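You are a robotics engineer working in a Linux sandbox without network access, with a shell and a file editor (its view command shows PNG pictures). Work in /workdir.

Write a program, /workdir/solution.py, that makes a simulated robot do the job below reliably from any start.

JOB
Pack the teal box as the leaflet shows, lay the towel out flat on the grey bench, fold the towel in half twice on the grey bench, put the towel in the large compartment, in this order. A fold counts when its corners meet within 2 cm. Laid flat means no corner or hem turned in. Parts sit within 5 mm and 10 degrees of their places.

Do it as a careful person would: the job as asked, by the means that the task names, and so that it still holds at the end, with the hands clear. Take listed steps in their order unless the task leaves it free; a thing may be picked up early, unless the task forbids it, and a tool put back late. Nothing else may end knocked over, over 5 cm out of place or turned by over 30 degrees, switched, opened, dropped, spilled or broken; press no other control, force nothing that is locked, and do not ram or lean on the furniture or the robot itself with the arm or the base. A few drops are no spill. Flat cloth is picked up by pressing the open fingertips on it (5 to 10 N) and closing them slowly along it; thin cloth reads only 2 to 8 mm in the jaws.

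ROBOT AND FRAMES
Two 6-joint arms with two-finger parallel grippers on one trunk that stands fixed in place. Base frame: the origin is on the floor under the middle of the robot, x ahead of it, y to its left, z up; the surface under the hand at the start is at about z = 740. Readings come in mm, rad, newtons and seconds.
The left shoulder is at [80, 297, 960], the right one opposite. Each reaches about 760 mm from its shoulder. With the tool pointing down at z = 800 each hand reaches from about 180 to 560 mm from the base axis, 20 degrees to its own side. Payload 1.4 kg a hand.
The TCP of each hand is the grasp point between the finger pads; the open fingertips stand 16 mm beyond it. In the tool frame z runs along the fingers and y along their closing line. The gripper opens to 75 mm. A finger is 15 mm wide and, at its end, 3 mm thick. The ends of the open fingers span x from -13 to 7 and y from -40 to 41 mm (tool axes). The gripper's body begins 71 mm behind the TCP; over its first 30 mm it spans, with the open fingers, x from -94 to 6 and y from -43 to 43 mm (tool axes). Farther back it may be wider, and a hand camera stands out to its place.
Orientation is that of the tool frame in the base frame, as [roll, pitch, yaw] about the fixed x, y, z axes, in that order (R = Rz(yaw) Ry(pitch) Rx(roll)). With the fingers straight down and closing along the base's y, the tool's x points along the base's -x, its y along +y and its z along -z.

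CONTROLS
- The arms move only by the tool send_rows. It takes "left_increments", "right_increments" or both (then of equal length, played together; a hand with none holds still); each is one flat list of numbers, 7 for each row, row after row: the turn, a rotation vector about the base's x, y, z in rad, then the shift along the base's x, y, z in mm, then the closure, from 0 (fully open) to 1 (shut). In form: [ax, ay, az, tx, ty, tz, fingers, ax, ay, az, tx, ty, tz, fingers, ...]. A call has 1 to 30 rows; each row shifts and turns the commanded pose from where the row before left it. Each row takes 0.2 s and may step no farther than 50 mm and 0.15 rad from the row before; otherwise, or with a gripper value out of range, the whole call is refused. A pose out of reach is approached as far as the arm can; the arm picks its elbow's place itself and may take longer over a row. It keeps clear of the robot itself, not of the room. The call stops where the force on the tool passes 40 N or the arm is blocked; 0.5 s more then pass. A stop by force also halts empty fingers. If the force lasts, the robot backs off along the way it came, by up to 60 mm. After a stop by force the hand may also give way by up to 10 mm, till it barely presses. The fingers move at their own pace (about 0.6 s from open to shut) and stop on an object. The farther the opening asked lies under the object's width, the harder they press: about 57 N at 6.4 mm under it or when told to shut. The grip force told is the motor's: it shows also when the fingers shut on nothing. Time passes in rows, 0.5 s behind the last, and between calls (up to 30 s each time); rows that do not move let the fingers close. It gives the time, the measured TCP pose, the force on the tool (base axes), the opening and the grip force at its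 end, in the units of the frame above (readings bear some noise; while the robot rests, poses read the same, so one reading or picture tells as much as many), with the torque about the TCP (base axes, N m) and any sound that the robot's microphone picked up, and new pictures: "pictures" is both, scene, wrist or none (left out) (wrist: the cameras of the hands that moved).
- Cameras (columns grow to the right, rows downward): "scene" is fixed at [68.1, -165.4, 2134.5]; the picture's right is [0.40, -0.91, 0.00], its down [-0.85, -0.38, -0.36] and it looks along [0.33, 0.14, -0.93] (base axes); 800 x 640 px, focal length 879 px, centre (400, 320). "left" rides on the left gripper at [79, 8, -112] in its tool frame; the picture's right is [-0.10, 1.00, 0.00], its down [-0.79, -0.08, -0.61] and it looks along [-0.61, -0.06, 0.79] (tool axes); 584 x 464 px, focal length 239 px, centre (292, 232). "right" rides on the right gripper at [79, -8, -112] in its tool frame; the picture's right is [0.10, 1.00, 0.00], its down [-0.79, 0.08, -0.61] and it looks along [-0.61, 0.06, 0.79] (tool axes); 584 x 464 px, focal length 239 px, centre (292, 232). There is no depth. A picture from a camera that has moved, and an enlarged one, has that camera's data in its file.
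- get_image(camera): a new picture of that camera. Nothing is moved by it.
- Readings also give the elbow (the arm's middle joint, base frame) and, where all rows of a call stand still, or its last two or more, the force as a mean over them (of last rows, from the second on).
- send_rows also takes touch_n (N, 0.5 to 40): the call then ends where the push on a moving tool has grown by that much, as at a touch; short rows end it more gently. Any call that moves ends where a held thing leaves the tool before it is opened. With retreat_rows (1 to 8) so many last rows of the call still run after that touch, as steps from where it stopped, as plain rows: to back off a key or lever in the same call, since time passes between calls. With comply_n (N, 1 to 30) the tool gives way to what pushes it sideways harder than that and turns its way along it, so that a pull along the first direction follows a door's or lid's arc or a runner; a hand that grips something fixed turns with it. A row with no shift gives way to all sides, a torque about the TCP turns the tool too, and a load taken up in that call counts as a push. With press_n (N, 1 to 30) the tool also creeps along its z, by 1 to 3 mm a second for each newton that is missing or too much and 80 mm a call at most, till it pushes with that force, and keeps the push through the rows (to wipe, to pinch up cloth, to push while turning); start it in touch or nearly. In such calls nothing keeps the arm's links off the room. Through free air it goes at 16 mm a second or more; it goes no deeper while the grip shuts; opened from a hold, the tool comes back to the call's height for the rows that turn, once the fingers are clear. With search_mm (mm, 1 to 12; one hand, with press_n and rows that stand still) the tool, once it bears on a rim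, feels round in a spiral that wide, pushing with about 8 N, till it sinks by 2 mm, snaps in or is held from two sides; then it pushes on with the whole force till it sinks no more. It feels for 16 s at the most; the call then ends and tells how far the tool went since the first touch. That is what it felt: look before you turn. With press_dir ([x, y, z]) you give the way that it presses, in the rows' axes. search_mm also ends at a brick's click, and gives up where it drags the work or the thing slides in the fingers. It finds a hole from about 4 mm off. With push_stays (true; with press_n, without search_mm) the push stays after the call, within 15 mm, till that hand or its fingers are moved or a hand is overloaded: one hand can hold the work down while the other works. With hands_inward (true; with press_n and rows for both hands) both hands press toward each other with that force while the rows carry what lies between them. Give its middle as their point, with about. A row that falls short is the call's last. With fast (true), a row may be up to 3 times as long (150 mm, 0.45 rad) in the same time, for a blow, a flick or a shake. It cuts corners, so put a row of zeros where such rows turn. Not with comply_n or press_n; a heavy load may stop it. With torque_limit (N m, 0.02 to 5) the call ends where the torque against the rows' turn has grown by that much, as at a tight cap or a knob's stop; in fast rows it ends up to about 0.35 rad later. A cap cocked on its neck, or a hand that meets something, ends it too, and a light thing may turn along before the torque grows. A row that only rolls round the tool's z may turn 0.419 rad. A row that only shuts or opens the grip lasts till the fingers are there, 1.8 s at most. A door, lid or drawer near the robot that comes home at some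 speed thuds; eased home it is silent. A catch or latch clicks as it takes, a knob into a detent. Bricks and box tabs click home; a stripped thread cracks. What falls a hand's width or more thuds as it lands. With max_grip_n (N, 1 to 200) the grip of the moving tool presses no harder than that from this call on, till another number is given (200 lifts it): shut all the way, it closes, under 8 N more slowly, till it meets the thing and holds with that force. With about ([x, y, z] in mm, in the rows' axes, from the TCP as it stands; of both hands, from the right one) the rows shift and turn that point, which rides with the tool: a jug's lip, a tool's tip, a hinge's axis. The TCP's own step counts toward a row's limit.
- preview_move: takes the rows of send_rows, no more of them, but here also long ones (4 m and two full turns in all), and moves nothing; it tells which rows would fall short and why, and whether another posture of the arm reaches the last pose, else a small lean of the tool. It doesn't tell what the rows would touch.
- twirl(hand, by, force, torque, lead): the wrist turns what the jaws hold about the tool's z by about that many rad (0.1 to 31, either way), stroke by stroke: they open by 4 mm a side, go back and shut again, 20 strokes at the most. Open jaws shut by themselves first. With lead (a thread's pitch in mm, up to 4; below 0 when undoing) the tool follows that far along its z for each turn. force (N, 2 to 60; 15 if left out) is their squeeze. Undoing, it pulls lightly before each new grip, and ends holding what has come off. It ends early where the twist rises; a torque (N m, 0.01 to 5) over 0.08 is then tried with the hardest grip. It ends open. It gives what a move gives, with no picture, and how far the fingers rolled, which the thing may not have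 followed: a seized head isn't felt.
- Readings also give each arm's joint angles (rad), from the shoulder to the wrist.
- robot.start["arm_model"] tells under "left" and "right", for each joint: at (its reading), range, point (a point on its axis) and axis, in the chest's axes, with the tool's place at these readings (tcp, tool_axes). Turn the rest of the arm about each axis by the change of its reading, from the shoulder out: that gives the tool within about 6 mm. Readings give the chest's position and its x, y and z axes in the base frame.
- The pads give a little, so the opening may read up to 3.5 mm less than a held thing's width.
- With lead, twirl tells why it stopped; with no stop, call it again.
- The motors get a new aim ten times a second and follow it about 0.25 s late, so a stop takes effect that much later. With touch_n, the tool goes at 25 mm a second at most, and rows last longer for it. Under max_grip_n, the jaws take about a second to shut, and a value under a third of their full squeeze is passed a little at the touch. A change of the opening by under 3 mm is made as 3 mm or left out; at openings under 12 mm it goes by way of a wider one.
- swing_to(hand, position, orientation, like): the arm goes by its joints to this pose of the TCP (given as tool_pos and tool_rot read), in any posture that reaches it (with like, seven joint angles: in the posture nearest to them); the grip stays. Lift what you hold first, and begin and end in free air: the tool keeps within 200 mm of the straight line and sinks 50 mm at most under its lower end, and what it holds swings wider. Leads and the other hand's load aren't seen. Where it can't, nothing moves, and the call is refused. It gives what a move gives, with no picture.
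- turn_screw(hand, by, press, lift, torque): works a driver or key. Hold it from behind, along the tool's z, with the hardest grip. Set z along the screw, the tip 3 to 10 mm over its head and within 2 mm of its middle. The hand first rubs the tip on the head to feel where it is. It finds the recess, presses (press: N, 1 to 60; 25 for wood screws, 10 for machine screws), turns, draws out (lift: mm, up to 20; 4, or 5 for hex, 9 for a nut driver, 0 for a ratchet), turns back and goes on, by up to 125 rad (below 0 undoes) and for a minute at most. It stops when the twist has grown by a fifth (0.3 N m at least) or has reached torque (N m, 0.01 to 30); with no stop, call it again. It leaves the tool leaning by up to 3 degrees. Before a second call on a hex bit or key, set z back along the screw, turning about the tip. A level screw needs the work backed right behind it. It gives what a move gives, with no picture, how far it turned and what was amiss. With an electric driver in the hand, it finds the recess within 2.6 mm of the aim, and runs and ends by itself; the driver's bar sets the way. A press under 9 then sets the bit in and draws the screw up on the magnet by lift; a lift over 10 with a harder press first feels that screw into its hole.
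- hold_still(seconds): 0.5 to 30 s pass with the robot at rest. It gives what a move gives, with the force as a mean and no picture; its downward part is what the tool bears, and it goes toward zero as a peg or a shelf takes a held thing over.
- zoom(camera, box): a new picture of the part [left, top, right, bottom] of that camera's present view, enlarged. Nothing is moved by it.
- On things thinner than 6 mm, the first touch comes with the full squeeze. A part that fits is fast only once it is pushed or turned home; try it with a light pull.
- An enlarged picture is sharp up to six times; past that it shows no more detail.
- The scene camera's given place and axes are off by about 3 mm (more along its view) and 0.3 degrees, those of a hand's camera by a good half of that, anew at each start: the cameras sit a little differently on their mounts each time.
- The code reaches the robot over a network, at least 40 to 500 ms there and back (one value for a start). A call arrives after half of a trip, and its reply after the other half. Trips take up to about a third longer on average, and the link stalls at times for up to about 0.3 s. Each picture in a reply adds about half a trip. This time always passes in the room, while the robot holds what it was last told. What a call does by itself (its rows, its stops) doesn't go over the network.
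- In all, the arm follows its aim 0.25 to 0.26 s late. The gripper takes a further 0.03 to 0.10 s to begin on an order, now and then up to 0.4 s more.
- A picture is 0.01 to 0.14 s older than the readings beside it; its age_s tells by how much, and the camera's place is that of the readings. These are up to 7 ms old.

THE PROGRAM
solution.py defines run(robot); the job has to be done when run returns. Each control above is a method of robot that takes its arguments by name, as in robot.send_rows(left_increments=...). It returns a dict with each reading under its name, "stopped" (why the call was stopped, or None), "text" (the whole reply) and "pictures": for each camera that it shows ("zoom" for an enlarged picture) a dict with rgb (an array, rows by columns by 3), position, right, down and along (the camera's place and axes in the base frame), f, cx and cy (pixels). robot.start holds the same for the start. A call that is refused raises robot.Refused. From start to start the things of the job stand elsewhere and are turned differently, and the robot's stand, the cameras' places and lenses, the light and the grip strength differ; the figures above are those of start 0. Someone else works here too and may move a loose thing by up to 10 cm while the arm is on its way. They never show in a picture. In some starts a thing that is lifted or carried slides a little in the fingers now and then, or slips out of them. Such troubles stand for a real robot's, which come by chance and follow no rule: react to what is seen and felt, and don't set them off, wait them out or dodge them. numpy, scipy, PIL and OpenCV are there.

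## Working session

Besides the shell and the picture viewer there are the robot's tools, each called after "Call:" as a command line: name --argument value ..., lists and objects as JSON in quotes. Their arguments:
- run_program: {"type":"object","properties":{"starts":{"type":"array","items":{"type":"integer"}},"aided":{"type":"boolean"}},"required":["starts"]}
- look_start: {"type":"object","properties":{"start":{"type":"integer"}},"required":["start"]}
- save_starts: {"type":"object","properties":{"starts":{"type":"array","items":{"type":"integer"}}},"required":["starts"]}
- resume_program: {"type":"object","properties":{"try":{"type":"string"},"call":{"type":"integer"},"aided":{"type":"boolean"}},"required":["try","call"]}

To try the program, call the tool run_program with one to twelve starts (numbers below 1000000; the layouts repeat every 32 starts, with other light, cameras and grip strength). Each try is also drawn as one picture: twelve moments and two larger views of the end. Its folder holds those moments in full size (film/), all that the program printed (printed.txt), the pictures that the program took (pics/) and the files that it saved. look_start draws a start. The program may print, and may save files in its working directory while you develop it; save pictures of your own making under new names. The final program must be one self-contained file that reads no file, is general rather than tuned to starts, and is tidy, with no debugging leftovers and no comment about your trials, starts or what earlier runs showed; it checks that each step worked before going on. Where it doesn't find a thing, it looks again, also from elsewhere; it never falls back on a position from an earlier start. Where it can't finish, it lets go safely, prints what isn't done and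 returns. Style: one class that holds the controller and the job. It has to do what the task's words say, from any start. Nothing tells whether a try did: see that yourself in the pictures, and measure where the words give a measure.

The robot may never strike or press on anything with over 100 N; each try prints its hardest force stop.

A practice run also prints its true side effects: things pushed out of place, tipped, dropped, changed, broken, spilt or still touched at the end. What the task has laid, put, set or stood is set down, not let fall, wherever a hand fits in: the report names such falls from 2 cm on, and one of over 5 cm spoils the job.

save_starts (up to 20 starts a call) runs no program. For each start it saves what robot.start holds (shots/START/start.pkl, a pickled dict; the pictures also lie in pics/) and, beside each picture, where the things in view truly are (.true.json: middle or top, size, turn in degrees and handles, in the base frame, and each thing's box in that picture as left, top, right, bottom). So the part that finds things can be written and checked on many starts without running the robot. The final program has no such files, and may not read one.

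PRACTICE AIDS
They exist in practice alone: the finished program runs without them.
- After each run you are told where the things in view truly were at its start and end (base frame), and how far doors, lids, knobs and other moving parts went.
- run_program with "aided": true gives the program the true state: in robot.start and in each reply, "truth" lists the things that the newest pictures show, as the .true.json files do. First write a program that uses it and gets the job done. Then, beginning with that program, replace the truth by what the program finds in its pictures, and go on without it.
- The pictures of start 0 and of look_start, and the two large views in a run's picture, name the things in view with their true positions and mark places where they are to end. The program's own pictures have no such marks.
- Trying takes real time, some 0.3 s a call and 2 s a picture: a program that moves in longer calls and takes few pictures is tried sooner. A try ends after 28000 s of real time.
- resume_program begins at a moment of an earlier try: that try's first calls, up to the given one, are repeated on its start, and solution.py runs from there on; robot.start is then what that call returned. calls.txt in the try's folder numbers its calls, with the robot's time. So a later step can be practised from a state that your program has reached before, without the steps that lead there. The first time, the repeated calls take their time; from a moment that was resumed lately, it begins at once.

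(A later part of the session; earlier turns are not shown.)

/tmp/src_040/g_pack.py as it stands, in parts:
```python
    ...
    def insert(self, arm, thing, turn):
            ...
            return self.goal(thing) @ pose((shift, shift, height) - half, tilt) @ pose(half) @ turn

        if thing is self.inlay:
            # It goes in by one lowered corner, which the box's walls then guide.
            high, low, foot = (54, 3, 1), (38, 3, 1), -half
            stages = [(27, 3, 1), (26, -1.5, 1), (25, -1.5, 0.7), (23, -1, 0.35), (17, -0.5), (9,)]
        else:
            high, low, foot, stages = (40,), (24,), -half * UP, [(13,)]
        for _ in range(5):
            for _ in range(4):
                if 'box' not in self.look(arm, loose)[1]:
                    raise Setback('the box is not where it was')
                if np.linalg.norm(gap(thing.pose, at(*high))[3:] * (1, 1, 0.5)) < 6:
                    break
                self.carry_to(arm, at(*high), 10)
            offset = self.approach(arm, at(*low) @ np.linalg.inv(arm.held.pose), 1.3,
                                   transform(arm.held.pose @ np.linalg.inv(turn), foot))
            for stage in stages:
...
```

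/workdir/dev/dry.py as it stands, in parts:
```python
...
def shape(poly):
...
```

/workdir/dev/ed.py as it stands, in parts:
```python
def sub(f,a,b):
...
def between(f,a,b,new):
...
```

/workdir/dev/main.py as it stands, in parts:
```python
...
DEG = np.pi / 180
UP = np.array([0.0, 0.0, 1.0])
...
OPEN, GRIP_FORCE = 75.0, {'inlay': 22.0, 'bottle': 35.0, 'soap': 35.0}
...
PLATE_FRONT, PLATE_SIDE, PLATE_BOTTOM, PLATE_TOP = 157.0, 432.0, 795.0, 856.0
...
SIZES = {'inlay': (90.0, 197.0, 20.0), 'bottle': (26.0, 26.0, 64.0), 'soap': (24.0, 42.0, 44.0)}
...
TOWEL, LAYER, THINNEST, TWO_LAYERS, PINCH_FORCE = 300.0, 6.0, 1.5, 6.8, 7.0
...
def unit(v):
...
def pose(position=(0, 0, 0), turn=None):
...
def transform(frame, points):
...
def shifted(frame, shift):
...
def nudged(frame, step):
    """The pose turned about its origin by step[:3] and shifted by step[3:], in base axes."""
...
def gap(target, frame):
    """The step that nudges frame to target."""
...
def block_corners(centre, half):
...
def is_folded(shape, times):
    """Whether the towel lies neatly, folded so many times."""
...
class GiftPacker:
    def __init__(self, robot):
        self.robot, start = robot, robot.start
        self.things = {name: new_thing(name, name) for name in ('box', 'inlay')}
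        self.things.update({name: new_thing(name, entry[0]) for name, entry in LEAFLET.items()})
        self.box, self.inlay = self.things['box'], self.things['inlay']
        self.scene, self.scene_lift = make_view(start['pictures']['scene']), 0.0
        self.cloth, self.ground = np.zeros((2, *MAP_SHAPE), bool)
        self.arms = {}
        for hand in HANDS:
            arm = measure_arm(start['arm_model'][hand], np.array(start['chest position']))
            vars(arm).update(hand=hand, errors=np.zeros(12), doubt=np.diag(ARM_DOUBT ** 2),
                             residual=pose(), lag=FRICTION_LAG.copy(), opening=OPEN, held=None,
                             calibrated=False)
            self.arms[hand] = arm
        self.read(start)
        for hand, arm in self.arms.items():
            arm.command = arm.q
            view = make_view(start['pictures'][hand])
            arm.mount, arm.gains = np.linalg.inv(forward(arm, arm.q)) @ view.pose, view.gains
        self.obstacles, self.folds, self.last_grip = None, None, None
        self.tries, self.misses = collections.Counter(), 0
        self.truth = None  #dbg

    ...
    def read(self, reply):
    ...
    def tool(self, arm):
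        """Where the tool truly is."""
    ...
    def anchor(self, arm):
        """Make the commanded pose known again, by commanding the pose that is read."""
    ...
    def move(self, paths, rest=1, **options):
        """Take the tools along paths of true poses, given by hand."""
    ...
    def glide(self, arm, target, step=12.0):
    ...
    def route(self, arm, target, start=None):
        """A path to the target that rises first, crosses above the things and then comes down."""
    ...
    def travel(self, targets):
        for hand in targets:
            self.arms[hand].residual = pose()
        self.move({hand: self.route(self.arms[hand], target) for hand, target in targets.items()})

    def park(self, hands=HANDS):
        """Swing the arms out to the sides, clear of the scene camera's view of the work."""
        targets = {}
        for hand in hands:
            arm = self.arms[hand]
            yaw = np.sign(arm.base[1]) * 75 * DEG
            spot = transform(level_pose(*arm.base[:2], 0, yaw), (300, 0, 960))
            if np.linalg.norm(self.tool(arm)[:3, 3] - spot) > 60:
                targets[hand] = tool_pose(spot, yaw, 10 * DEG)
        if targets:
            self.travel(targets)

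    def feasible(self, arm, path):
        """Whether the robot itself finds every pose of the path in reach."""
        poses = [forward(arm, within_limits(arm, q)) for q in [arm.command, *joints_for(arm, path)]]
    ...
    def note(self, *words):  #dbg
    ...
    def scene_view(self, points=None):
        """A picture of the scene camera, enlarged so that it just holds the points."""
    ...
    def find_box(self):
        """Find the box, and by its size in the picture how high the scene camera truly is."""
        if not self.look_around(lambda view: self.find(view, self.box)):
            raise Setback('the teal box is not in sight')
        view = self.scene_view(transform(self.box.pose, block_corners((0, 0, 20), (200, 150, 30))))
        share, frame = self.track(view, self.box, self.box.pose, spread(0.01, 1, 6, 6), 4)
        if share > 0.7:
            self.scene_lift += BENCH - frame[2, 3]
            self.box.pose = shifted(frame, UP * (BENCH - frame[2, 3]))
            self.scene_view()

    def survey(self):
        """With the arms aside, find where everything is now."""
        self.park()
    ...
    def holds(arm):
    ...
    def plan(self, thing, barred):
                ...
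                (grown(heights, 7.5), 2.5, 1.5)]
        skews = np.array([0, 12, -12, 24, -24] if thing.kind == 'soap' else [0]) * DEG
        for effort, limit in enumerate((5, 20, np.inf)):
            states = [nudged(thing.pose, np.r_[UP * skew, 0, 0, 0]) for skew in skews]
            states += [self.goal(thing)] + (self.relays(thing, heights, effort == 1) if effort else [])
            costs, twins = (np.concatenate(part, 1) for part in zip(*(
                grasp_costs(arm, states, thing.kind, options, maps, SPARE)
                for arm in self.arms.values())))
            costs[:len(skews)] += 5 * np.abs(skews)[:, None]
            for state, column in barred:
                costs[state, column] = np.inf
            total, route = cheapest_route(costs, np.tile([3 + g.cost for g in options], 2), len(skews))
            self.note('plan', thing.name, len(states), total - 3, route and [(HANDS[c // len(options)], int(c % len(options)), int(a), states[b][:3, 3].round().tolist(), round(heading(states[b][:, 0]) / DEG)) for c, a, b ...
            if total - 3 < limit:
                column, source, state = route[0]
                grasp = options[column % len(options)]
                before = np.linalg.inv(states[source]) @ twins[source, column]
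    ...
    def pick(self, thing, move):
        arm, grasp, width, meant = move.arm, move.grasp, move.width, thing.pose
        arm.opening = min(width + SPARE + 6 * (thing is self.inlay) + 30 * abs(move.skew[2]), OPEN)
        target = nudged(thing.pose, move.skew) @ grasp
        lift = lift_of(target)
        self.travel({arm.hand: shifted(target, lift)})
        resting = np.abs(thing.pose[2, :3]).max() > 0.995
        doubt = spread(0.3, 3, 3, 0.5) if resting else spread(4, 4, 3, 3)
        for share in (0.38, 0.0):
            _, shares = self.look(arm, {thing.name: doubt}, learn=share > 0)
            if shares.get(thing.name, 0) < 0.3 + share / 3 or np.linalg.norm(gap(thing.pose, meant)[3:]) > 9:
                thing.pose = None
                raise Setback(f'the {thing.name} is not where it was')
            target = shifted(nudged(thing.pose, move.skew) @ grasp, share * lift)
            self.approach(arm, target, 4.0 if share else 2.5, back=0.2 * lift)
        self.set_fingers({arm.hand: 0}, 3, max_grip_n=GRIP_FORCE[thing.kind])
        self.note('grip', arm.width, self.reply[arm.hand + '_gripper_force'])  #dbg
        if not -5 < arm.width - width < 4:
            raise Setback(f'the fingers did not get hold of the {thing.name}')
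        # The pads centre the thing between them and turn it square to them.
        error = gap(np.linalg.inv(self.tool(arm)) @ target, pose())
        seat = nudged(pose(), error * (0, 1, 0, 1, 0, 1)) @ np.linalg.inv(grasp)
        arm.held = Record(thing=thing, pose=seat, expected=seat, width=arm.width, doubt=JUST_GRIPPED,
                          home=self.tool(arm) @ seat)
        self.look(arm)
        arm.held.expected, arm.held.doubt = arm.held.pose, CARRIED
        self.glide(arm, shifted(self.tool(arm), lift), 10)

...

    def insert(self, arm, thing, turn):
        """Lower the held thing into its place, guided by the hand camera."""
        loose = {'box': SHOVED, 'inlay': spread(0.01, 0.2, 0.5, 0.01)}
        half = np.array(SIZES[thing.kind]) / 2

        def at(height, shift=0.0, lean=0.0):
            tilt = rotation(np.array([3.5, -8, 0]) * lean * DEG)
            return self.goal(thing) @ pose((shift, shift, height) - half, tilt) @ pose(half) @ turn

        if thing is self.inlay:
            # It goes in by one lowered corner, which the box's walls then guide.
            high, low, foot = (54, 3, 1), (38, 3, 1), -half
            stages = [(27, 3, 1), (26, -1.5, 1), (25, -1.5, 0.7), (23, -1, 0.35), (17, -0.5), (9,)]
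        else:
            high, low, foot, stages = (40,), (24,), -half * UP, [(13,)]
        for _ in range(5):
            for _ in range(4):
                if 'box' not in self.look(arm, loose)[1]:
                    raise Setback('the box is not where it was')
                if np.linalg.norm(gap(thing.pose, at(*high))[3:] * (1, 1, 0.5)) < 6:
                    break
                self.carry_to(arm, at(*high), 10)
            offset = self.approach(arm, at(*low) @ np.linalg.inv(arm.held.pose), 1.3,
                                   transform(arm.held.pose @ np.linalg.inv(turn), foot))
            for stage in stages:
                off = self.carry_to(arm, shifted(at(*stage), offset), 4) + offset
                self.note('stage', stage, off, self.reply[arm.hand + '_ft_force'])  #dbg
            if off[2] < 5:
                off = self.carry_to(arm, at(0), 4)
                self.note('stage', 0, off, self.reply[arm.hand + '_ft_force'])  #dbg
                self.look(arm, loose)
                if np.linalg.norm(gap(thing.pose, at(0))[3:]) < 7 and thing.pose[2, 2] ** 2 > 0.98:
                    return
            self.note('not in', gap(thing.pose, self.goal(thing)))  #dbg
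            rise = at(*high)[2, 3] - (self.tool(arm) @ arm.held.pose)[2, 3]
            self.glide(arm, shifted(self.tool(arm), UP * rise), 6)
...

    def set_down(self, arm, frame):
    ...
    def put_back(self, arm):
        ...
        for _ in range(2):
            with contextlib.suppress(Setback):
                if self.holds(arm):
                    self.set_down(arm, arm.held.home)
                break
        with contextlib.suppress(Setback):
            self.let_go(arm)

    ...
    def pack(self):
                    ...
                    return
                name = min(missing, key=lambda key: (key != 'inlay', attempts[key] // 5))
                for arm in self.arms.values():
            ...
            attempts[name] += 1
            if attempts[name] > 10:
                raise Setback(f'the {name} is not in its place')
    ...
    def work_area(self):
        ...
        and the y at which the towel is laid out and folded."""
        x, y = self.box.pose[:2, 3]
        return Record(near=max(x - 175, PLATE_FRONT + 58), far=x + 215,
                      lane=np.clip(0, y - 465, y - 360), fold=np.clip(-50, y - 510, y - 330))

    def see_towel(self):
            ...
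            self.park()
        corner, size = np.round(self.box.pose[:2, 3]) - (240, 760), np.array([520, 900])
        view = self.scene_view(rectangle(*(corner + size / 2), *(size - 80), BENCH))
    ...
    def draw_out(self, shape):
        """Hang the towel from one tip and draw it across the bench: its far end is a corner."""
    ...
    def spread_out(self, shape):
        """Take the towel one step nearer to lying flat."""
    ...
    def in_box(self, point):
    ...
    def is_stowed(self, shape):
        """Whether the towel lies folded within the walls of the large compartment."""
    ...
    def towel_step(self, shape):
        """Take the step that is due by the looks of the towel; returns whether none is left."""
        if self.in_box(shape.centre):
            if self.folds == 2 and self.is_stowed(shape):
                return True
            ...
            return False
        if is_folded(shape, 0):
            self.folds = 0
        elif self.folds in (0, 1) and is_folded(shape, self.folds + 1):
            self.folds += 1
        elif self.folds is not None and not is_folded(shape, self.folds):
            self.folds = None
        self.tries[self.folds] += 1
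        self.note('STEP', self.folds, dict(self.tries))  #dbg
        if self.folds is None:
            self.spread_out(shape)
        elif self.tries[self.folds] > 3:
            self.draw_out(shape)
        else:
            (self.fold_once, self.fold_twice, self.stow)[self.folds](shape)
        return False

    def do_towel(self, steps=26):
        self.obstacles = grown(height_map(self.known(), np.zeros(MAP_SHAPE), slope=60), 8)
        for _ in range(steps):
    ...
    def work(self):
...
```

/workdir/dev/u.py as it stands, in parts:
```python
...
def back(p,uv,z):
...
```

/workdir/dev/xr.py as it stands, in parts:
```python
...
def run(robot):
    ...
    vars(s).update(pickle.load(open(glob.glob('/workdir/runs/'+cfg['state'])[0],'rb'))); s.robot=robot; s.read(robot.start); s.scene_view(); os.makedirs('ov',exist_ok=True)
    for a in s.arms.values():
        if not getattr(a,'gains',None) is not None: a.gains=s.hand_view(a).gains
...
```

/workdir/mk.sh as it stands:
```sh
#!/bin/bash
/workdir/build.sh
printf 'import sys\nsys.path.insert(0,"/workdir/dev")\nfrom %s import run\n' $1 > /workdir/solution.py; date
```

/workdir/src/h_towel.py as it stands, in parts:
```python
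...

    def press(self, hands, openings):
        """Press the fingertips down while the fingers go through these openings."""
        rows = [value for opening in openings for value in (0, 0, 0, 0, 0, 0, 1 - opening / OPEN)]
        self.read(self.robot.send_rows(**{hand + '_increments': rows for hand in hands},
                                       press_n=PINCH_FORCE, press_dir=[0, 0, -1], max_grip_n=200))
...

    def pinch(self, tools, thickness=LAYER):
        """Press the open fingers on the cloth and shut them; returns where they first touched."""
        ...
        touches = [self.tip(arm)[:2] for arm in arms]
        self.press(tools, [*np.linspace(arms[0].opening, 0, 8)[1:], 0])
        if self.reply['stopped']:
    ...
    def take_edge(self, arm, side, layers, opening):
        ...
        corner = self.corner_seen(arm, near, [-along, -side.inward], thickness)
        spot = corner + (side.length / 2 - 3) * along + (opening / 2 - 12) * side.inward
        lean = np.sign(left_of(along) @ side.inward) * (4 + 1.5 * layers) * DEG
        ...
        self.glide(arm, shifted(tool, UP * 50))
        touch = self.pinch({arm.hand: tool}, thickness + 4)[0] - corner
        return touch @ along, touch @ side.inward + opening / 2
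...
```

```bash
cd /workdir/runs/045_start10 && grep -E '^687 (track|plan|find)' log.txt | head -16 | cut -c1-200; grep -E '^(1039|1053|105[0-9]|106[0-9]|107[0-9]) ' log.txt | grep -v -E 'seat|track (box|inlay|red|blue|orange|cream|purple)' | cut -c1-200 | head -30; cd /workdir; python dev/om.py 045_start10 3 580 1040 1080
```

```text
687 track box 467 1.0 [507.9 382.5 740. ] [ 0.5 -2.4 -0. ]
687 track inlay 312 0.96 [611.  380.6 754. ] [1.6 1.  0. ]
687 track red 83 0.84 [631.2 309.9 776. ] [0.7 0.4 0. ]
687 track green 82 0.19 [632.2 356.7 776. ] [0.4 0.2 0. ]
687 track green 80 1.0 [464.1 183.3 753. ] [ 0.   0.1 -0. ]
687 track blue 84 0.16 [634. 405. 776.] [0.9 1.5 0. ]
687 track blue 120 1.0 [489.6 121.2 772. ] [ 2.2 -2.1  0. ]
687 track orange 87 0.0 [634.4 450.5 776. ] [0. 0. 0.]
687 track orange 133 1.0 [288.8 117.9 772. ] [ 0.   0.1 -0. ]
687 track cream 113 0.0 [587.8 318.2 766. ] [-0. -0.  0.]
687 track cream 134 0.99 [286.1 232.6 762. ] [ 0.1  0.  -0. ]
687 track pink 113 0.0 [589.5 381.2 766. ] [0. 0. 0.]
687 track pink 135 1.0 [457. 221. 762.] [ 0.   0.1 -0. ]
687 track purple 113 0.12 [591.2 445.  766. ] [ 0.   0.8 -0. ]
687 track purple 163 1.0 [399.9 221.3 762. ] [-0.  0. -0.]
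687 plan green 2 inf None
1039 track green 81 0.2 [628.5 355.5 776. ] [0.8 0.8 0. ]
1039 track green 80 1.0 [464.  183.3 753. ] [-0.  0. -0.]
1039 track pink 113 0.0 [585.5 379.5 766. ] [0. 0. 0.]
1039 track pink 135 1.0 [456.9 220.9 762. ] [-0.1  0.1 -0. ]
1039 plan pink 6 3.74 [('left', 24, 4, [585.0, 380.0, 766.0], -2)]
1039 preview every row is in reach
1051 approach [ 0.2  0.8 -1.6]
1053 grip 47.0 32.3
1053 SETBACK the fingers did not get hold of the pink
1062 track green 82 0.25 [628.3 355.3 776. ] [0.7 0.5 0. ]
1062 track green 80 1.0 [464.  183.3 753. ] [ 0.1 -0.  -0. ]
1062 track pink 113 0.0 [585.3 379.6 766. ] [0. 0. 0.]
1062 track pink 135 1.0 [456.7 220.3 762.1] [-0.6 -0.3 -0. ]
1062 plan pink 6 3.75 [('left', 24, 4, [585.0, 380.0, 766.0], -2)]
1062 preview every row is in reach
1068 look left [-0.2 -0.1 -0.2  0.2  0.3  0.6] {'box': (183, 0.74), 'inlay': (121, 0.94), 'red': (67, 0.88), 'green': (81, 0.99), 'blue': (64, 0.94), 'orange': (4, 1.0), 'cream': (92, 0.95), 'pink': (
1071 approach [ 1.9 -1.1 -2. ]
1071 look left [-0.1 -0.1 -0.1 -0.1  0.2  0.4] {'box': (161, 0.67), 'inlay': (87, 0.93), 'red': (36, 0.85), 'green': (76, 0.97), 'blue': (52, 0.96), 'cream': (91, 1.0), 'pink': (166, 1.0), 'purple': (
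1074 approach [ 4.4 -0.5  0.2]
1076 approach [-1.  -0.2 -1.8]
1079 grip 46.9 32.5
1079 SETBACK the fingers did not get hold of the pinkTraceback (most recent call last):
  File "/workdir/dev/om.py", line 8, in <module>
    cv2.imwrite('/workdir/dev/t.jpg',np.vstack([np.hstack(ims[i:i+cols]) for i in range(0,len(ims),cols)]),[1,88]); print(d,len(fs))
                                     ~~~~~~~~~^^^^^^^^^^^^^^^^^^^^^^^^^^^^^^^^^^^^^^^^^^^^^^^^^^^^^^^^^^^^
    return _nx.concatenate(arrs, 0, dtype=dtype, casting=casting)
           ~~~~~~~~~~~~~~~^^^^^^^^^^^^^^^^^^^^^^^^^^^^^^^^^^^^^^^
ValueError: need at least one array to concatenate
```

View /workdir/dev/t.jpg

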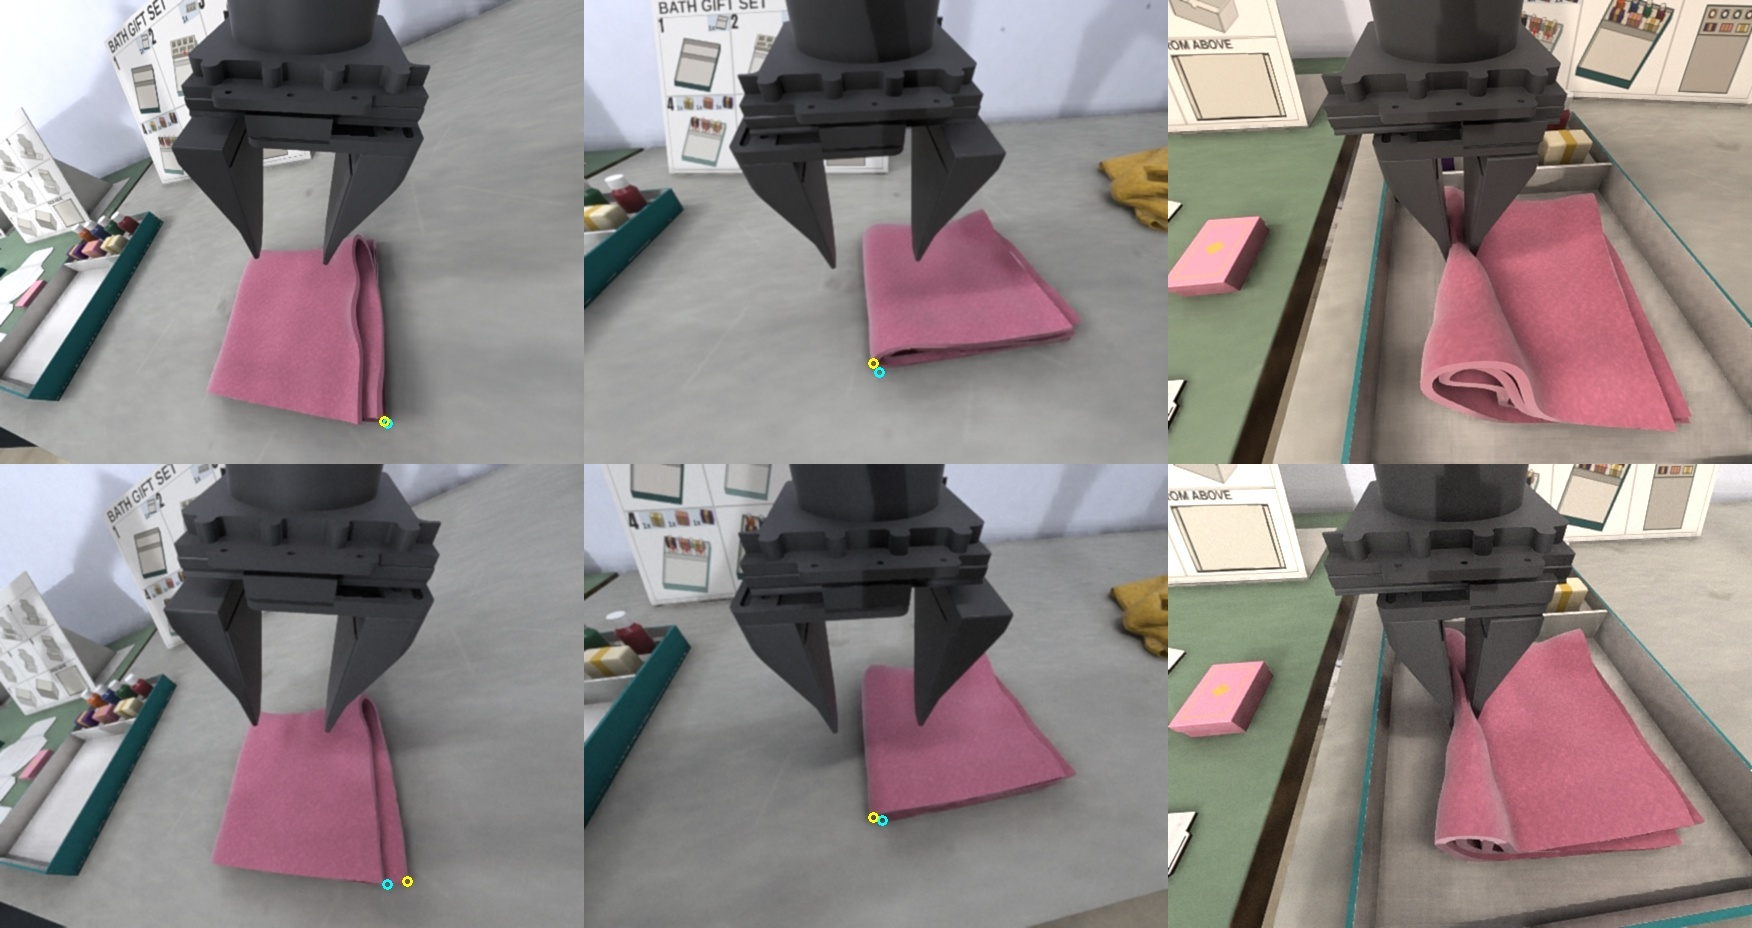

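```bash
cd /workdir && ls pics | head -20; ls runs/00[1-3]*/pics | head -30; python - <<'E'
import cv2,glob
f=sorted(glob.glob('/workdir/runs/00[1-4]*/pics/*zoom.png')); print(f[:12])
E
```

```text
000_left.json
000_left.png
000_right.json
000_right.png
000_scene.json
000_scene.png
['/workdir/runs/004_start0/pics/001_zoom.png', '/workdir/runs/004_start0/pics/002_zoom.png', '/workdir/runs/004_start0/pics/003_zoom.png', '/workdir/runs/004_start0/pics/004_zoom.png', '/workdir/runs/004_start0/pics/005_zoom.png', '/workdir/runs/004_start0/pics/007_zoom.png', '/workdir/runs/004_start0/pics/008_zoom.png', '/workdir/runs/004_start0/pics/009_zoom.png']
```

```bash
cd /workdir && python - <<'E'
import cv2,glob,numpy as np
f=sorted(glob.glob('/workdir/runs/004*/pics/*zoom.png'))[:2]
cv2.imwrite('dev/t.jpg',np.hstack([cv2.resize(cv2.imread(x),(700,560)) for x in f]))
E
```

```text
(no output)
```

View /workdir/dev/t.jpg

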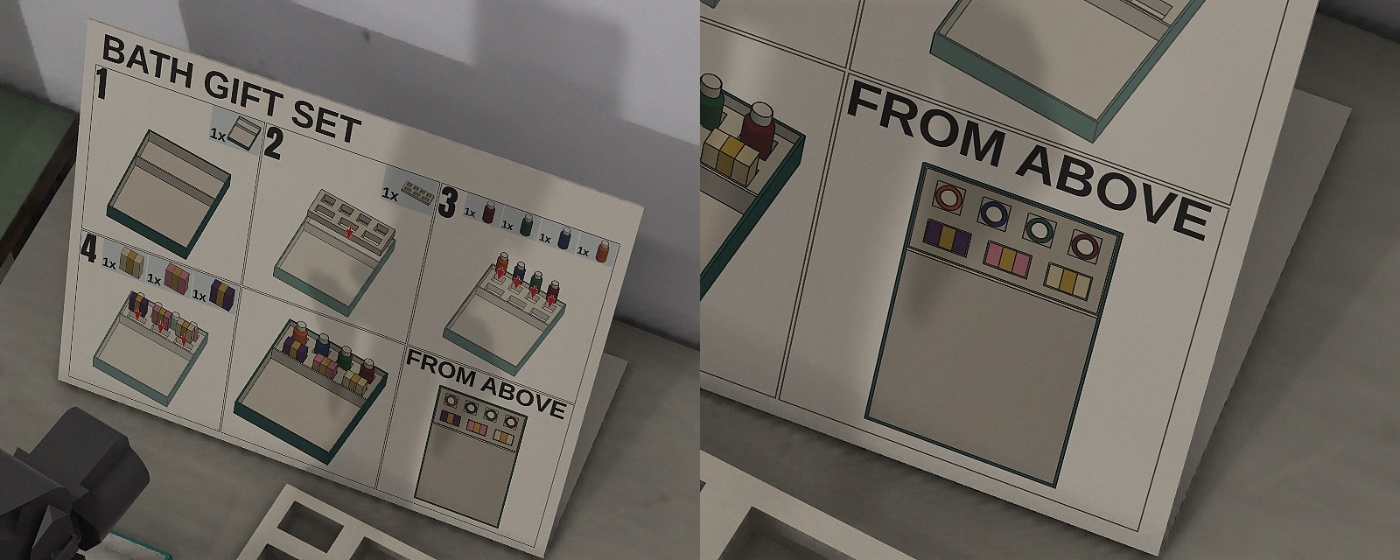

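```bash
cd /workdir && cp -r src /tmp/src_045 && grep -E ' (press|material) ' runs/045_start1/log.txt | tail -9; grep -E ' (press|material) ' runs/045_start21/log.txt | tail -8; cat > /tmp/e1.py <<'E'
import sys; sys.path.insert(0,'/workdir/dev')
from ed import *
sub('e_ctl.py',"""        self.move({hand: self.route(self.arms[hand], target) for hand, target in targets.items()})
""","""        self.move({hand: self.route(self.arms[hand], target) for hand, target in targets.items()})
        for hand, target in targets.items():
            arm = self.arms[hand]
            if np.abs(arm.command - arm.q).max() > 3.5 * DEG:
                self.note('DESYNC', hand, (arm.command - arm.q) / DEG)  #dbg
                self.anchor(arm)
                self.glide(arm, target)
""")
sub('e_ctl.py',"""        if targets:
            self.travel(targets)
""","""        if targets:
            self.travel(targets)
        for hand in targets:
            self.anchor(self.arms[hand])
""")
sub('e_ctl.py',"self.obstacles, self.folds, self.last_grip = None, None, None","self.site = self.obstacles = self.folds = self.last_grip = None")
sub('f_see.py',"""            self.scene_view()

    def survey""","""            self.scene_view()
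        self.site = self.box.pose[:2, 3]

    def survey""")
sub('h_towel.py',"""        x, y = self.box.pose[:2, 3]
        return Record(near=max(x - 175, PLATE_FRONT + 58), far=x + 215,
                      lane=np.clip(0, y - 465, y - 360), fold=np.clip(-50, y - 510, y - 330))
""","""        (x, y), left = self.site, self.box.pose[1, 3]
        return Record(near=max(x - 175, PLATE_FRONT + 58), far=x + 215,
                      lane=np.clip(0, y - 465, left - 360), fold=np.clip(-50, y - 510, left - 330))
""")
sub('h_towel.py',"corner, size = np.round(self.box.pose[:2, 3]) - (240, 760), np.array([520, 900])","corner, size = np.round(self.site) - (240, 760), np.array([520, 950])")
sub('g_pack.py',"costs[:len(skews)] += 5 * np.abs(skews)[:, None]","costs[:len(skews)] += [[5 * abs(skew) + 3 * self.tries[thing.name, skew]] for skew in skews]")
sub('g_pack.py',"""        if not -5 < arm.width - width < 4:
""","""        if not -5 < arm.width - width < 4:
            self.tries[thing.name, move.skew[2]] += 1
""")
sub('g_pack.py',"home=self.tool(arm) @ seat)","home=self.tool(arm) @ seat, first=seat)")
sub('g_pack.py',"""                if self.holds(arm):
                    self.set_down(arm, arm.held.home)
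""","""                if self.holds(arm):
                    self.set_down(arm, resting_place(arm.held))
""")
open('/workdir/src/d_plan.py','a').write('''

def resting_place(held):
    """Where to put a held thing back. If it has swivelled far in the fingers it goes down on an
    edge, so that the hand keeps nearly the lean that it had room for."""
    swivel = gap(held.home @ np.linalg.inv(held.first) @ held.pose, held.home)[:3]
    excess = unit(swivel) * max(np.linalg.norm(swivel) - 10 * DEG, 0)
    frame = nudged(held.home, np.r_[excess, 0, 0, 0])
    corners = block_corners((0, 0, 0), np.array(SIZES[held.thing.kind]) / 2)
    before, after = (transform(state, corners)[:, 2].min() for state in (held.home, frame))
    return shifted(frame, UP * (before - after))
''')
sub('g_pack.py',"stages = [(27, 3, 1), (26, -1.5, 1), (25, -1.5, 0.7), (23, -1, 0.35), (17, -0.5), (9,)]",
"stages = [(27, 3, 1), (27, -3.5, 1), (25, -4, 0.7), (23, -4, 0.35), (17, -3), (9, -1.5)]")
sub('g_pack.py',"""self.note('stage', stage, off, self.reply[arm.hand + '_ft_force'])  #dbg
""","""self.note('stage', stage, off, self.reply[arm.hand + '_ft_force'])  #dbg
                if off[2] > 8:
                    break
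            if off[2] > 4 and thing is not self.inlay:
                self.feel_in(arm)
                off = (self.tool(arm) @ arm.held.pose)[:3, 3] - at(*stage)[:3, 3]
                self.note('felt', off, self.reply['stopped'], self.reply['text'][:260])  #dbg
""")
sub('g_pack.py',"""    def insert(self, arm, thing, turn):""","""    def feel_in(self, arm):
        \"\"\"Let the robot feel round for the recess on whose rim the held part stands.\"\"\"
        rows = [0, 0, 0, 0, 0, 0, 1 - arm.opening / OPEN] * 3
        self.read(self.robot.send_rows(**{arm.hand + '_increments': rows}, press_n=6,
                                       press_dir=[0, 0, -1], search_mm=5))
        self.anchor(arm)

    def insert(self, arm, thing, turn):""")
sub('g_pack.py',"attempts[key] // 5))","attempts[key] // 4))")
sub('g_pack.py',"attempts[name] > 10","attempts[name] > 20")
between('h_towel.py',"        if self.in_box(shape.centre):\n            if self.folds == 2","    def do_towel",'''        if is_folded(shape, 0):
            self.folds = 0
        elif self.folds == 3 and self.is_stowed(shape):
            return True
        elif self.folds not in (1, 2) or not is_folded(shape, self.folds):
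            self.folds = None
        self.tries[self.folds] += 1
        self.note('STEP', self.folds, dict(self.tries))  #dbg
        if self.in_box(shape.centre) or self.folds is not None and self.tries[self.folds] > 3:
            self.draw_out(shape)
        elif self.folds is None:
            self.spread_out(shape)
        else:
            (self.fold_once, self.fold_twice, self.stow)[self.folds](shape)
            self.folds += 1
        return False

''')
sub('h_towel.py',"steps=26","steps=100")
E
python /tmp/e1.py; cat > dev/xp.py <<'E'
from main import *
import traceback
np.set_printoptions(precision=1, suppress=True, linewidth=200)
class G(GiftPacker):
    def do_towel(s): pass
def run(robot):
    try: G(robot).work()
    except Exception as e: print(repr(e), traceback.format_exc()[-700:])
E
./mk.sh xp; python -c "import sys; sys.path.insert(0,'dev'); import main"
```

```text
1192 press [449.8  82.4 746.8  47.5   2.8] None
1195 press [450.4  82.3 745.6  47.5   9. ] None
1203 press [463.2  80.3 745.9   8.6   8.1] None
1204 material 73.46 35.49
1247 press [460.4 -51.9 764.   49.7  -0.1] None
1249 press [466.1 -56.2 756.2  49.7   1.3] None
1251 press [467.4 -57.2 746.7  49.7   6. ] None
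1255 press [474.9 -68.5 748.7  10.8   8.8] None
1256 material 79.45 43.35
790 press [392.6  83.4 745.3  47.9   1.6] None
792 press [392.7  83.7 744.2  47.9   7.7] None
794 press [398.1  79.8 744.5   7.9  10.1] None
795 material 70.73 34.61
831 press [392.5 -62.4 753.   49.5   1.9] None
833 press [393.2 -63.7 745.1  49.5   5.7] None
836 press [394.1 -74.  746.5   9.2   7.4] None
837 material 74.31 41.43
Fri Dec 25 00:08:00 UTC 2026
```

Call:
run_program --starts '[10,16,1,7]' --aided true

```text
start 10: the program ran to its end; ended at 509 s after 274 calls; force stops 0; side effects: none; picture: runs/047_start10/film.png
truly, at the start (base frame, mm): foam inlay middle [608.0, 109.0, 750.0], turned -85.0 degrees; orange lotion bottle middle [286.0, 119.0, 772.0], turned 96.0 degrees; blue lotion bottle middle [499.0, 126.0, 772.0], turned 149.0 degrees; green lotion bottle middle [507.0, 190.0, 772.0], turned -75.0 degrees; red lotion bottle middle [379.0, 154.0, 772.0], turned 104.0 degrees; purple wrapped soap middle [397.0, 223.0, 762.0], turned 15.0 degrees; pink wrapped soap middle [454.0, 223.0, 762.0], turned -89.0 degrees; cream wrapped soap middle [283.0, 234.0, 762.0], turned -105.0 degrees; towel middle [439.0, -82.0, 763.0], its own corners [[418.0, -7.0, 746.0], [476.0, -69.0, 742.0], [474.0, -3.0, 743.0], [334.0, -175.0, 743.0]], 24% lying open; grey bench top [595.0, -230.0, 740.0], turned -90.0 degrees; large compartment top [392.0, 380.0, 744.0], turned -90.0 degrees; teal box middle [440.0, 380.0, 758.0], turned -90.0 degrees
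truly, at the end (base frame, mm): foam inlay middle [539.0, 377.0, 754.0], turned -90.0 degrees; orange lotion bottle middle [561.0, 446.0, 776.0], turned -160.0 degrees; blue lotion bottle middle [560.0, 401.0, 776.0], turned 165.0 degrees; green lotion bottle middle [561.0, 354.0, 776.0], turned -59.0 degrees; red lotion bottle middle [561.0, 307.0, 776.0], turned 105.0 degrees; purple wrapped soap middle [517.0, 440.0, 766.0], turned 89.0 degrees; pink wrapped soap middle [517.0, 376.0, 766.0], turned -90.0 degrees; cream wrapped soap middle [516.0, 314.0, 766.0], turned -90.0 degrees; towel middle [439.0, -82.0, 763.0], its own corners [[418.0, -7.0, 746.0], [476.0, -69.0, 742.0], [474.0, -3.0, 743.0], [334.0, -175.0, 743.0]], 24% lying open; grey bench top [595.0, -230.0, 740.0], turned -90.0 degrees; large compartment top [390.0, 378.0, 744.0], turned -90.0 degrees; pink sample box middle [445.0, 605.0, 748.0], turned 0.0 degrees; teal box middle [438.0, 378.0, 758.0], turned -90.0 degrees; white mailer right lid wing middle [485.0, 710.0, 741.0], turned to 0.0 degrees (shut 90.0, open 0.0); yellow t-shirt middle [497.0, -440.0, 762.0], its own corners (two of the hem, then the upper outer ends) [[446.0, -463.0, 743.0], [501.0, -434.0, 742.0], [529.0, -502.0, 741.0], [453.0, -325.0, 741.0]], the middle of its top edge [542.0, -405.0, 742.0], 22% lying open; folded yellow t-shirt middle [440.0, -845.0, 771.0], turned -89.0 degrees
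truly, parts that move: white mailer right inner wall turns from 90 (shut) to 0 (open) degrees: 0 at the start, 0 to 0 on the way, 0 at the end; white mailer right wall top turns from 90 (shut) to 0 (open) degrees: 0 at the start, 0 to 0 on the way, 0 at the end; white mailer right outer wall turns from 90 (shut) to 0 (open) degrees: -0 at the start, -0 to -0 on the way, -0 at the end; white mailer right back ear turns from 90 (shut) to 0 (open) degrees: 0 at the start, 0 to 0 on the way, 0 at the end; white mailer front wall turns from 90 (shut) to 0 (open) degrees: 0 at the start, 0 to 0 on the way, 0 at the end; white mailer right front ear turns from 90 (shut) to 0 (open) degrees: -0 at the start, -0 to -0 on the way, -0 at the end; white mailer right lid wing turns from 90 (shut) to 0 (open) degrees: 0 at the start, 0 to 0 on the way, 0 at the end
Done: the box is packed and the folded towel lies in it.

start 16: the program ran to its end; ended at 606 s after 347 calls; force stops 0; side effects: none; picture: runs/047_start16/film.png
truly, at the start (base frame, mm): foam inlay middle [631.0, 28.0, 750.0], turned -88.0 degrees; orange lotion bottle middle [486.0, 87.0, 772.0], turned 87.0 degrees; blue lotion bottle middle [530.0, 31.0, 772.0], turned -94.0 degrees; green lotion bottle middle [541.0, 84.0, 772.0], turned 175.0 degrees; red lotion bottle middle [488.0, 136.0, 772.0], turned -115.0 degrees; purple wrapped soap middle [408.0, 114.0, 762.0], turned 108.0 degrees; pink wrapped soap middle [716.0, -67.0, 762.0], turned -93.0 degrees; cream wrapped soap middle [338.0, 99.0, 762.0], turned -53.0 degrees; towel middle [481.0, -121.0, 763.0], its own corners [[452.0, -49.0, 767.0], [517.0, -110.0, 742.0], [498.0, -51.0, 743.0], [379.0, -214.0, 743.0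]], 24% lying open; grey bench top [645.0, -330.0, 740.0], turned -90.0 degrees; large compartment top [442.0, 280.0, 744.0], turned -90.0 degrees; teal box middle [490.0, 280.0, 758.0], turned -90.0 degrees; white mailer right inner wall middle [360.0, 521.0, 741.0], turned to 0.0 degrees (shut 90.0, open 0.0)
truly, at the end (base frame, mm): foam inlay middle [589.0, 279.0, 754.0], turned -90.0 degrees; orange lotion bottle middle [612.0, 350.0, 776.0], turned 75.0 degrees; blue lotion bottle middle [611.0, 303.0, 776.0], turned -66.0 degrees; green lotion bottle middle [610.0, 255.0, 776.0], turned -172.0 degrees; red lotion bottle middle [609.0, 209.0, 776.0], turned -100.0 degrees; purple wrapped soap middle [567.0, 342.0, 766.0], turned 89.0 degrees; pink wrapped soap middle [568.0, 279.0, 766.0], turned -91.0 degrees; cream wrapped soap middle [567.0, 217.0, 766.0], turned -91.0 degrees; towel middle [481.0, -120.0, 763.0], its own corners [[452.0, -49.0, 767.0], [517.0, -110.0, 742.0], [498.0, -51.0, 743.0], [379.0, -214.0, 743.0]], 24% lying open; grey bench top [645.0, -330.0, 740.0], turned -90.0 degrees; large compartment top [440.0, 282.0, 744.0], turned -91.0 degrees; white mailer right outer wall middle [360.0, 590.0, 741.0], turned to -0.0 degrees (shut 90.0, open 0.0); white mailer right wall top middle [360.0, 555.0, 741.0], turned to 0.0 degrees (shut 90.0, open 0.0); white mailer right inner wall middle [360.0, 521.0, 741.0], turned to 0.0 degrees (shut 90.0, open 0.0); white mailer right back ear middle [447.0, 600.0, 741.0], turned to 0.0 degrees (shut 90.0, open 0.0); white mailer back wall middle [448.0, 710.0, 741.0], turned to -0.0 degrees (shut 90.0, open 0.0)
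truly, parts that move: white mailer right inner wall turns from 90 (shut) to 0 (open) degrees: 0 at the start, 0 to 0 on the way, 0 at the end; white mailer right outer wall turns from 90 (shut) to 0 (open) degrees: -0 at the start, -0 to -0 on the way, -0 at the end; white mailer right wall top turns from 90 (shut) to 0 (open) degrees: 0 at the start, 0 to 0 on the way, 0 at the end; white mailer right back ear turns from 90 (shut) to 0 (open) degrees: 0 at the start, 0 to 0 on the way, 0 at the end; white mailer back wall turns from 90 (shut) to 0 (open) degrees: -0 at the start, -0 to -0 on the way, -0 at the end; white mailer right lid wing turns from 90 (shut) to 0 (open) degrees: 0 at the start, 0 to 0 on the way, 0 at the end; white mailer right front ear turns from 90 (shut) to 0 (open) degrees: -0 at the start, -0 to -0 on the way, -0 at the end; white mailer front wall turns from 90 (shut) to 0 (open) degrees: 0 at the start, 0 to 0 on the way, 0 at the end
Done: the box is packed and the folded towel lies in it.

start 1: the program ran to its end; ended at 553 s after 297 calls; force stops 0; side effects: none; picture: runs/047_start1/film.png
truly, at the start (base frame, mm): foam inlay middle [609.0, 97.0, 750.0], turned -83.0 degrees; orange lotion bottle middle [320.0, 7.0, 772.0], turned -13.0 degrees; blue lotion bottle middle [515.0, 74.0, 772.0], turned -130.0 degrees; green lotion bottle middle [488.0, 140.0, 772.0], turned 9.0 degrees; red lotion bottle middle [395.0, 97.0, 772.0], turned 72.0 degrees; purple wrapped soap middle [434.0, 173.0, 762.0], turned -12.0 degrees; pink wrapped soap middle [322.0, 150.0, 762.0], turned 94.0 degrees; cream wrapped soap middle [367.0, 169.0, 762.0], turned -87.0 degrees; towel middle [447.0, -83.0, 762.0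], its own corners [[423.0, -16.0, 775.0], [490.0, -78.0, 742.0], [474.0, -8.0, 743.0], [332.0, -158.0, 743.0]], 24% lying open; grey bench top [645.0, -280.0, 740.0], turned -90.0 degrees; large compartment top [442.0, 330.0, 744.0], turned -90.0 degrees; teal box middle [490.0, 330.0, 758.0], turned -90.0 degrees
truly, at the end (base frame, mm): foam inlay middle [591.0, 329.0, 754.0], turned -90.0 degrees; orange lotion bottle middle [614.0, 401.0, 776.0], turned -13.0 degrees; blue lotion bottle middle [614.0, 352.0, 776.0], turned -116.0 degrees; green lotion bottle middle [614.0, 305.0, 776.0], turned 26.0 degrees; red lotion bottle middle [613.0, 260.0, 776.0], turned 87.0 degrees; purple wrapped soap middle [571.0, 393.0, 766.0], turned 90.0 degrees; pink wrapped soap middle [570.0, 329.0, 766.0], turned 90.0 degrees; cream wrapped soap middle [568.0, 265.0, 766.0], turned -90.0 degrees; towel middle [447.0, -83.0, 762.0], its own corners [[423.0, -16.0, 775.0], [490.0, -78.0, 742.0], [474.0, -8.0, 743.0], [332.0, -158.0, 743.0]], 24% lying open; grey bench top [645.0, -280.0, 740.0], turned -90.0 degrees; large compartment top [443.0, 328.0, 744.0], turned -90.0 degrees; pink sample box middle [495.0, 555.0, 748.0], turned 0.0 degrees
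truly, parts that move: white mailer right inner wall turns from 90 (shut) to 0 (open) degrees: 0 at the start, 0 to 0 on the way, 0 at the end; white mailer right lid wing turns from 90 (shut) to 0 (open) degrees: 0 at the start, 0 to 0 on the way, 0 at the end; white mailer tuck flap turns from 90 (shut) to 0 (open) degrees: -0 at the start, -0 to -0 on the way, -0 at the end; white mailer right wall top turns from 90 (shut) to 0 (open) degrees: 0 at the start, 0 to 0 on the way, 0 at the end; white mailer right back ear turns from 90 (shut) to 0 (open) degrees: 0 at the start, 0 to 0 on the way, 0 at the end; white mailer right front ear turns from 90 (shut) to 0 (open) degrees: -0 at the start, -0 to -0 on the way, -0 at the end; white mailer front wall turns from 90 (shut) to 0 (open) degrees: 0 at the start, 0 to 0 on the way, 0 at the end; white mailer right outer wall turns from 90 (shut) to 0 (open) degrees: -0 at the start, -0 to -0 on the way, -0 at the end
Done: the box is packed and the folded towel lies in it.

start 7: the program ran to its end; ended at 422 s after 244 calls; force stops 0; side effects: none; picture: runs/047_start7/film.png
truly, at the start (base frame, mm): foam inlay middle [506.0, 109.0, 750.0], turned -90.0 degrees; orange lotion bottle middle [280.0, 64.0, 772.0], turned -130.0 degrees; blue lotion bottle middle [610.0, 125.0, 772.0], turned -174.0 degrees; green lotion bottle middle [241.0, 158.0, 772.0], turned 166.0 degrees; red lotion bottle middle [305.0, 135.0, 772.0], turned -177.0 degrees; purple wrapped soap middle [350.0, 165.0, 762.0], turned -90.0 degrees; pink wrapped soap middle [385.0, 103.0, 762.0], turned -7.0 degrees; cream wrapped soap middle [412.0, 181.0, 762.0], turned 151.0 degrees; towel middle [370.0,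 -147.0, 762.0], its own corners [[283.0, -89.0, 760.0], [412.0, -129.0, 742.0], [396.0, -69.0, 743.0], [277.0, -243.0, 743.0]], 26% lying open; grey bench top [545.0, -280.0, 740.0], turned -90.0 degrees; large compartment top [342.0, 330.0, 744.0], turned -90.0 degrees; teal box middle [390.0, 330.0, 758.0], turned -90.0 degrees; yellow t-shirt middle [447.0, -490.0, 762.0], its own corners (two of the hem, then the upper outer ends) [[396.0, -513.0, 743.0], [451.0, -484.0, 742.0], [479.0, -552.0, 741.0], [403.0, -375.0, 741.0]], the middle of its top edge [492.0, -455.0, 742.0], 22% lying open
truly, at the end (base frame, mm): foam inlay middle [489.0, 327.0, 754.0], turned -90.0 degrees; orange lotion bottle middle [512.0, 396.0, 776.0], turned -26.0 degrees; blue lotion bottle middle [510.0, 350.0, 776.0], turned 153.0 degrees; green lotion bottle middle [512.0, 304.0, 776.0], turned -150.0 degrees; red lotion bottle middle [511.0, 258.0, 776.0], turned -147.0 degrees; purple wrapped soap middle [469.0, 390.0, 766.0], turned -91.0 degrees; pink wrapped soap middle [466.0, 326.0, 766.0], turned 90.0 degrees; cream wrapped soap middle [468.0, 265.0, 766.0], turned 89.0 degrees; towel middle [370.0, -147.0, 762.0], its own corners [[283.0, -89.0, 760.0], [412.0, -129.0, 742.0], [396.0, -69.0, 743.0], [277.0, -243.0, 743.0]], 26% lying open; grey bench top [545.0, -280.0, 740.0], turned -90.0 degrees; large compartment top [341.0, 328.0, 744.0], turned -90.0 degrees; white mailer right inner wall middle [260.0, 571.0, 741.0], turned to 0.0 degrees (shut 90.0, open 0.0); white mailer right wall top middle [260.0, 605.0, 741.0], turned to 0.0 degrees (shut 90.0, open 0.0); white mailer right outer wall middle [260.0, 640.0, 741.0], turned to -0.0 degrees (shut 90.0, open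 0.0); white mailer right back ear middle [347.0, 650.0, 741.0], turned to 0.0 degrees (shut 90.0, open 0.0); pink sample box middle [395.0, 555.0, 748.0], turned 0.0 degrees
truly, parts that move: white mailer right outer wall turns from 90 (shut) to 0 (open) degrees: -0 at the start, -0 to -0 on the way, -0 at the end; white mailer right back ear turns from 90 (shut) to 0 (open) degrees: 0 at the start, 0 to 0 on the way, 0 at the end; white mailer back wall turns from 90 (shut) to 0 (open) degrees: -0 at the start, -0 to -0 on the way, -0 at the end; white mailer right lid wing turns from 90 (shut) to 0 (open) degrees: 0 at the start, 0 to 0 on the way, 0 at the end; white mailer right wall top turns from 90 (shut) to 0 (open) degrees: 0 at the start, 0 to 0 on the way, 0 at the end; white mailer right inner wall turns from 90 (shut) to 0 (open) degrees: 0 at the start, 0 to 0 on the way, 0 at the end; white mailer right front ear turns from 90 (shut) to 0 (open) degrees: -0 at the start, -0 to -0 on the way, -0 at the end; white mailer front wall turns from 90 (shut) to 0 (open) degrees: 0 at the start, 0 to 0 on the way, 0 at the end
Done: the box is packed and the folded towel lies in it.
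```

```bash
cd /workdir/runs; for d in 047_start*; do echo "== $d"; grep -E -A1 ' felt ' $d/log.txt | grep -v '^--' | cut -c1-250;  grep -E ' (DESYNC|halt|SETBACK|not in)|stage \((17|23)' $d/log.txt | cut -c1-140; done
```

```text
== 047_start1
325 felt [  2.3  -2.5 -15.6] None t: 324.9
left_tool_pos: [611.5, 400.0, 785.7]
391 felt [  3.5   0.1 -13.7] None t: 390.7
left_tool_pos: [570.7, 264.3, 784.8]
454 felt [-0.3 -4.   5. ] None t: 453.9
left_tool_pos: [566.7, 324.0, 807.4]
487 felt [ 2.  -2.3  4.9] None t: 486.7
left_tool_pos: [568.6, 327.0, 806.3]
135 stage (23, -4, 0.35) [4.2 1.3 0.6] [-1.6  0.5  0.3]
137 stage (17, -3) [ 2.7  0.1 -0.1] [-2.  -0.2  0.4]
456 not in [-0.  -0.   0.   1.1 -2.8 19.2]
489 not in [ 0.  -0.  -0.   3.5  0.3 18.7]
== 047_start10
234 felt [ -0.1   1.5 -13.7] None t: 233.8
left_tool_pos: [563.2, 361.1, 795.6]
391 felt [2.7 3.8 5. ] None t: 391.3
left_tool_pos: [522.7, 318.3, 801.6]
140 stage (23, -4, 0.35) [3.4 2.9 0.8] [-2.   0.4  1. ]
141 stage (17, -3) [3.5 1.6 1.3] [-2.1 -1.1  1.4]
391 not in [ 0.   0.  -3.1  1.8  1.  43.3]
== 047_start16
213 felt [ 9.5 -0.6  5.3] None t: 213.0
left_tool_pos: [612.2, 255.1, 813.8]
361 felt [ -2.8   5.7 -12.8] None t: 361.4
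left_tool_pos: [558.5, 221.8, 788.1]
457 felt [-1.8 -1.7  6.3] None t: 456.7
left_tool_pos: [562.1, 280.1, 805.9]
529 felt [ 7.4 -2.7  5. ] None t: 528.6
left_tool_pos: [570.3, 341.1, 803.6]
561 felt [4.3 3.5 4.5] None t: 561.2
left_tool_pos: [569.3, 345.8, 803.0]
595 felt [  1.6  -1.6 -12.4] None t: 595.4
left_tool_pos: [566.0, 341.6, 784.1]
114 stage (23, -4, 0.35) [1.7 0.1 6.9] [-2.4  1.5  1.1]
116 stage (17, -3) [ 1.8 -1.4  4.3] [-2.9  0.6  1. ]
213 not in [-0.  -0.   0.3  0.6  0.  41. ]
457 not in [-0.   0.  -0.  -1.5 -1.8 40.3]
531 not in [ 0.  -0.  -0.   7.2 -1.6 18.9]
563 not in [ 0.  -0.  -0.   4.1  4.5 18.4]
== 047_start7
295 felt [-1.2 -4.6  5.7] None t: 295.4
left_tool_pos: [506.2, 390.7, 809.1]
128 stage (23, -4, 0.35) [3.3 1.  0.3] [-2.   0.4 -0.3]
129 stage (17, -3) [ 0.9 -0.3  0.5] [-2.3 -0.3  0.2]
295 not in [ 0.  -0.   1.8 -1.8  2.4 42.6]
```

```bash
cd /workdir && cat > /tmp/e2.py <<'E'
import sys; sys.path.insert(0,'/workdir/dev')
from ed import *
sub('g_pack.py',"        for _ in range(5):\n            for _ in range(4):","        for attempt in range(6):\n            for _ in range(4):")
sub('g_pack.py',"if off[2] > 4 and thing is not self.inlay:","if off[2] > 4 and attempt in (2, 4) and thing is not self.inlay:")
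sub('g_pack.py',"self.reply['stopped'], self.reply['text'][:260])","self.reply['stopped'], self.reply['text'][-200:].replace('\\n', ' '))")
sub('h_towel.py','''    def press(self, hands, openings):
        """Press the fingertips down while the fingers go through these openings."""
        rows = [value for opening in openings for value in (0, 0, 0, 0, 0, 0, 1 - opening / OPEN)]
''','''    def press(self, hands, openings, slide=(0, 0)):
        """Press the fingertips down and slide the hands while the fingers go through the openings."""
        step = np.divide(slide, len(openings))
        rows = [value for opening in openings for value in (0, 0, 0, *step, 0, 1 - opening / OPEN)]
''')
sub('h_towel.py',"def pinch(self, tools, thickness=LAYER):","def pinch(self, tools, thickness=LAYER, slide=(0, 0)):")
sub('h_towel.py',"self.press(tools, [*np.linspace(arms[0].opening, 0, 8)[1:], 0])","self.press(tools, [*np.linspace(arms[0].opening, 0, 8)[1:], 0], slide)")
sub('h_towel.py',"touch = self.pinch({arm.hand: tool}, thickness + 4)[0] - corner","touch = self.pinch({arm.hand: tool}, thickness + 4, side.inward * getattr(self, 'slide', {}).get(layers, 0))[0] - corner")
sub('h_towel.py',"(opening / 2 - 12) * side.inward","(opening / 2 - getattr(self, 'outside', 12)) * side.inward")
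E
python /tmp/e2.py; sed -i 's/^    for a in s.arms.values():/    if getattr(s,"site",None) is None: s.site=s.box.pose[:2,3]\n    for a in s.arms.values():/' dev/xr.py; echo "state='042_start0/st_773.pkl'; steps=5" > dev/xr.txt; ./mk.sh xr
```

```text
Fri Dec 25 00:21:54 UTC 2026
```

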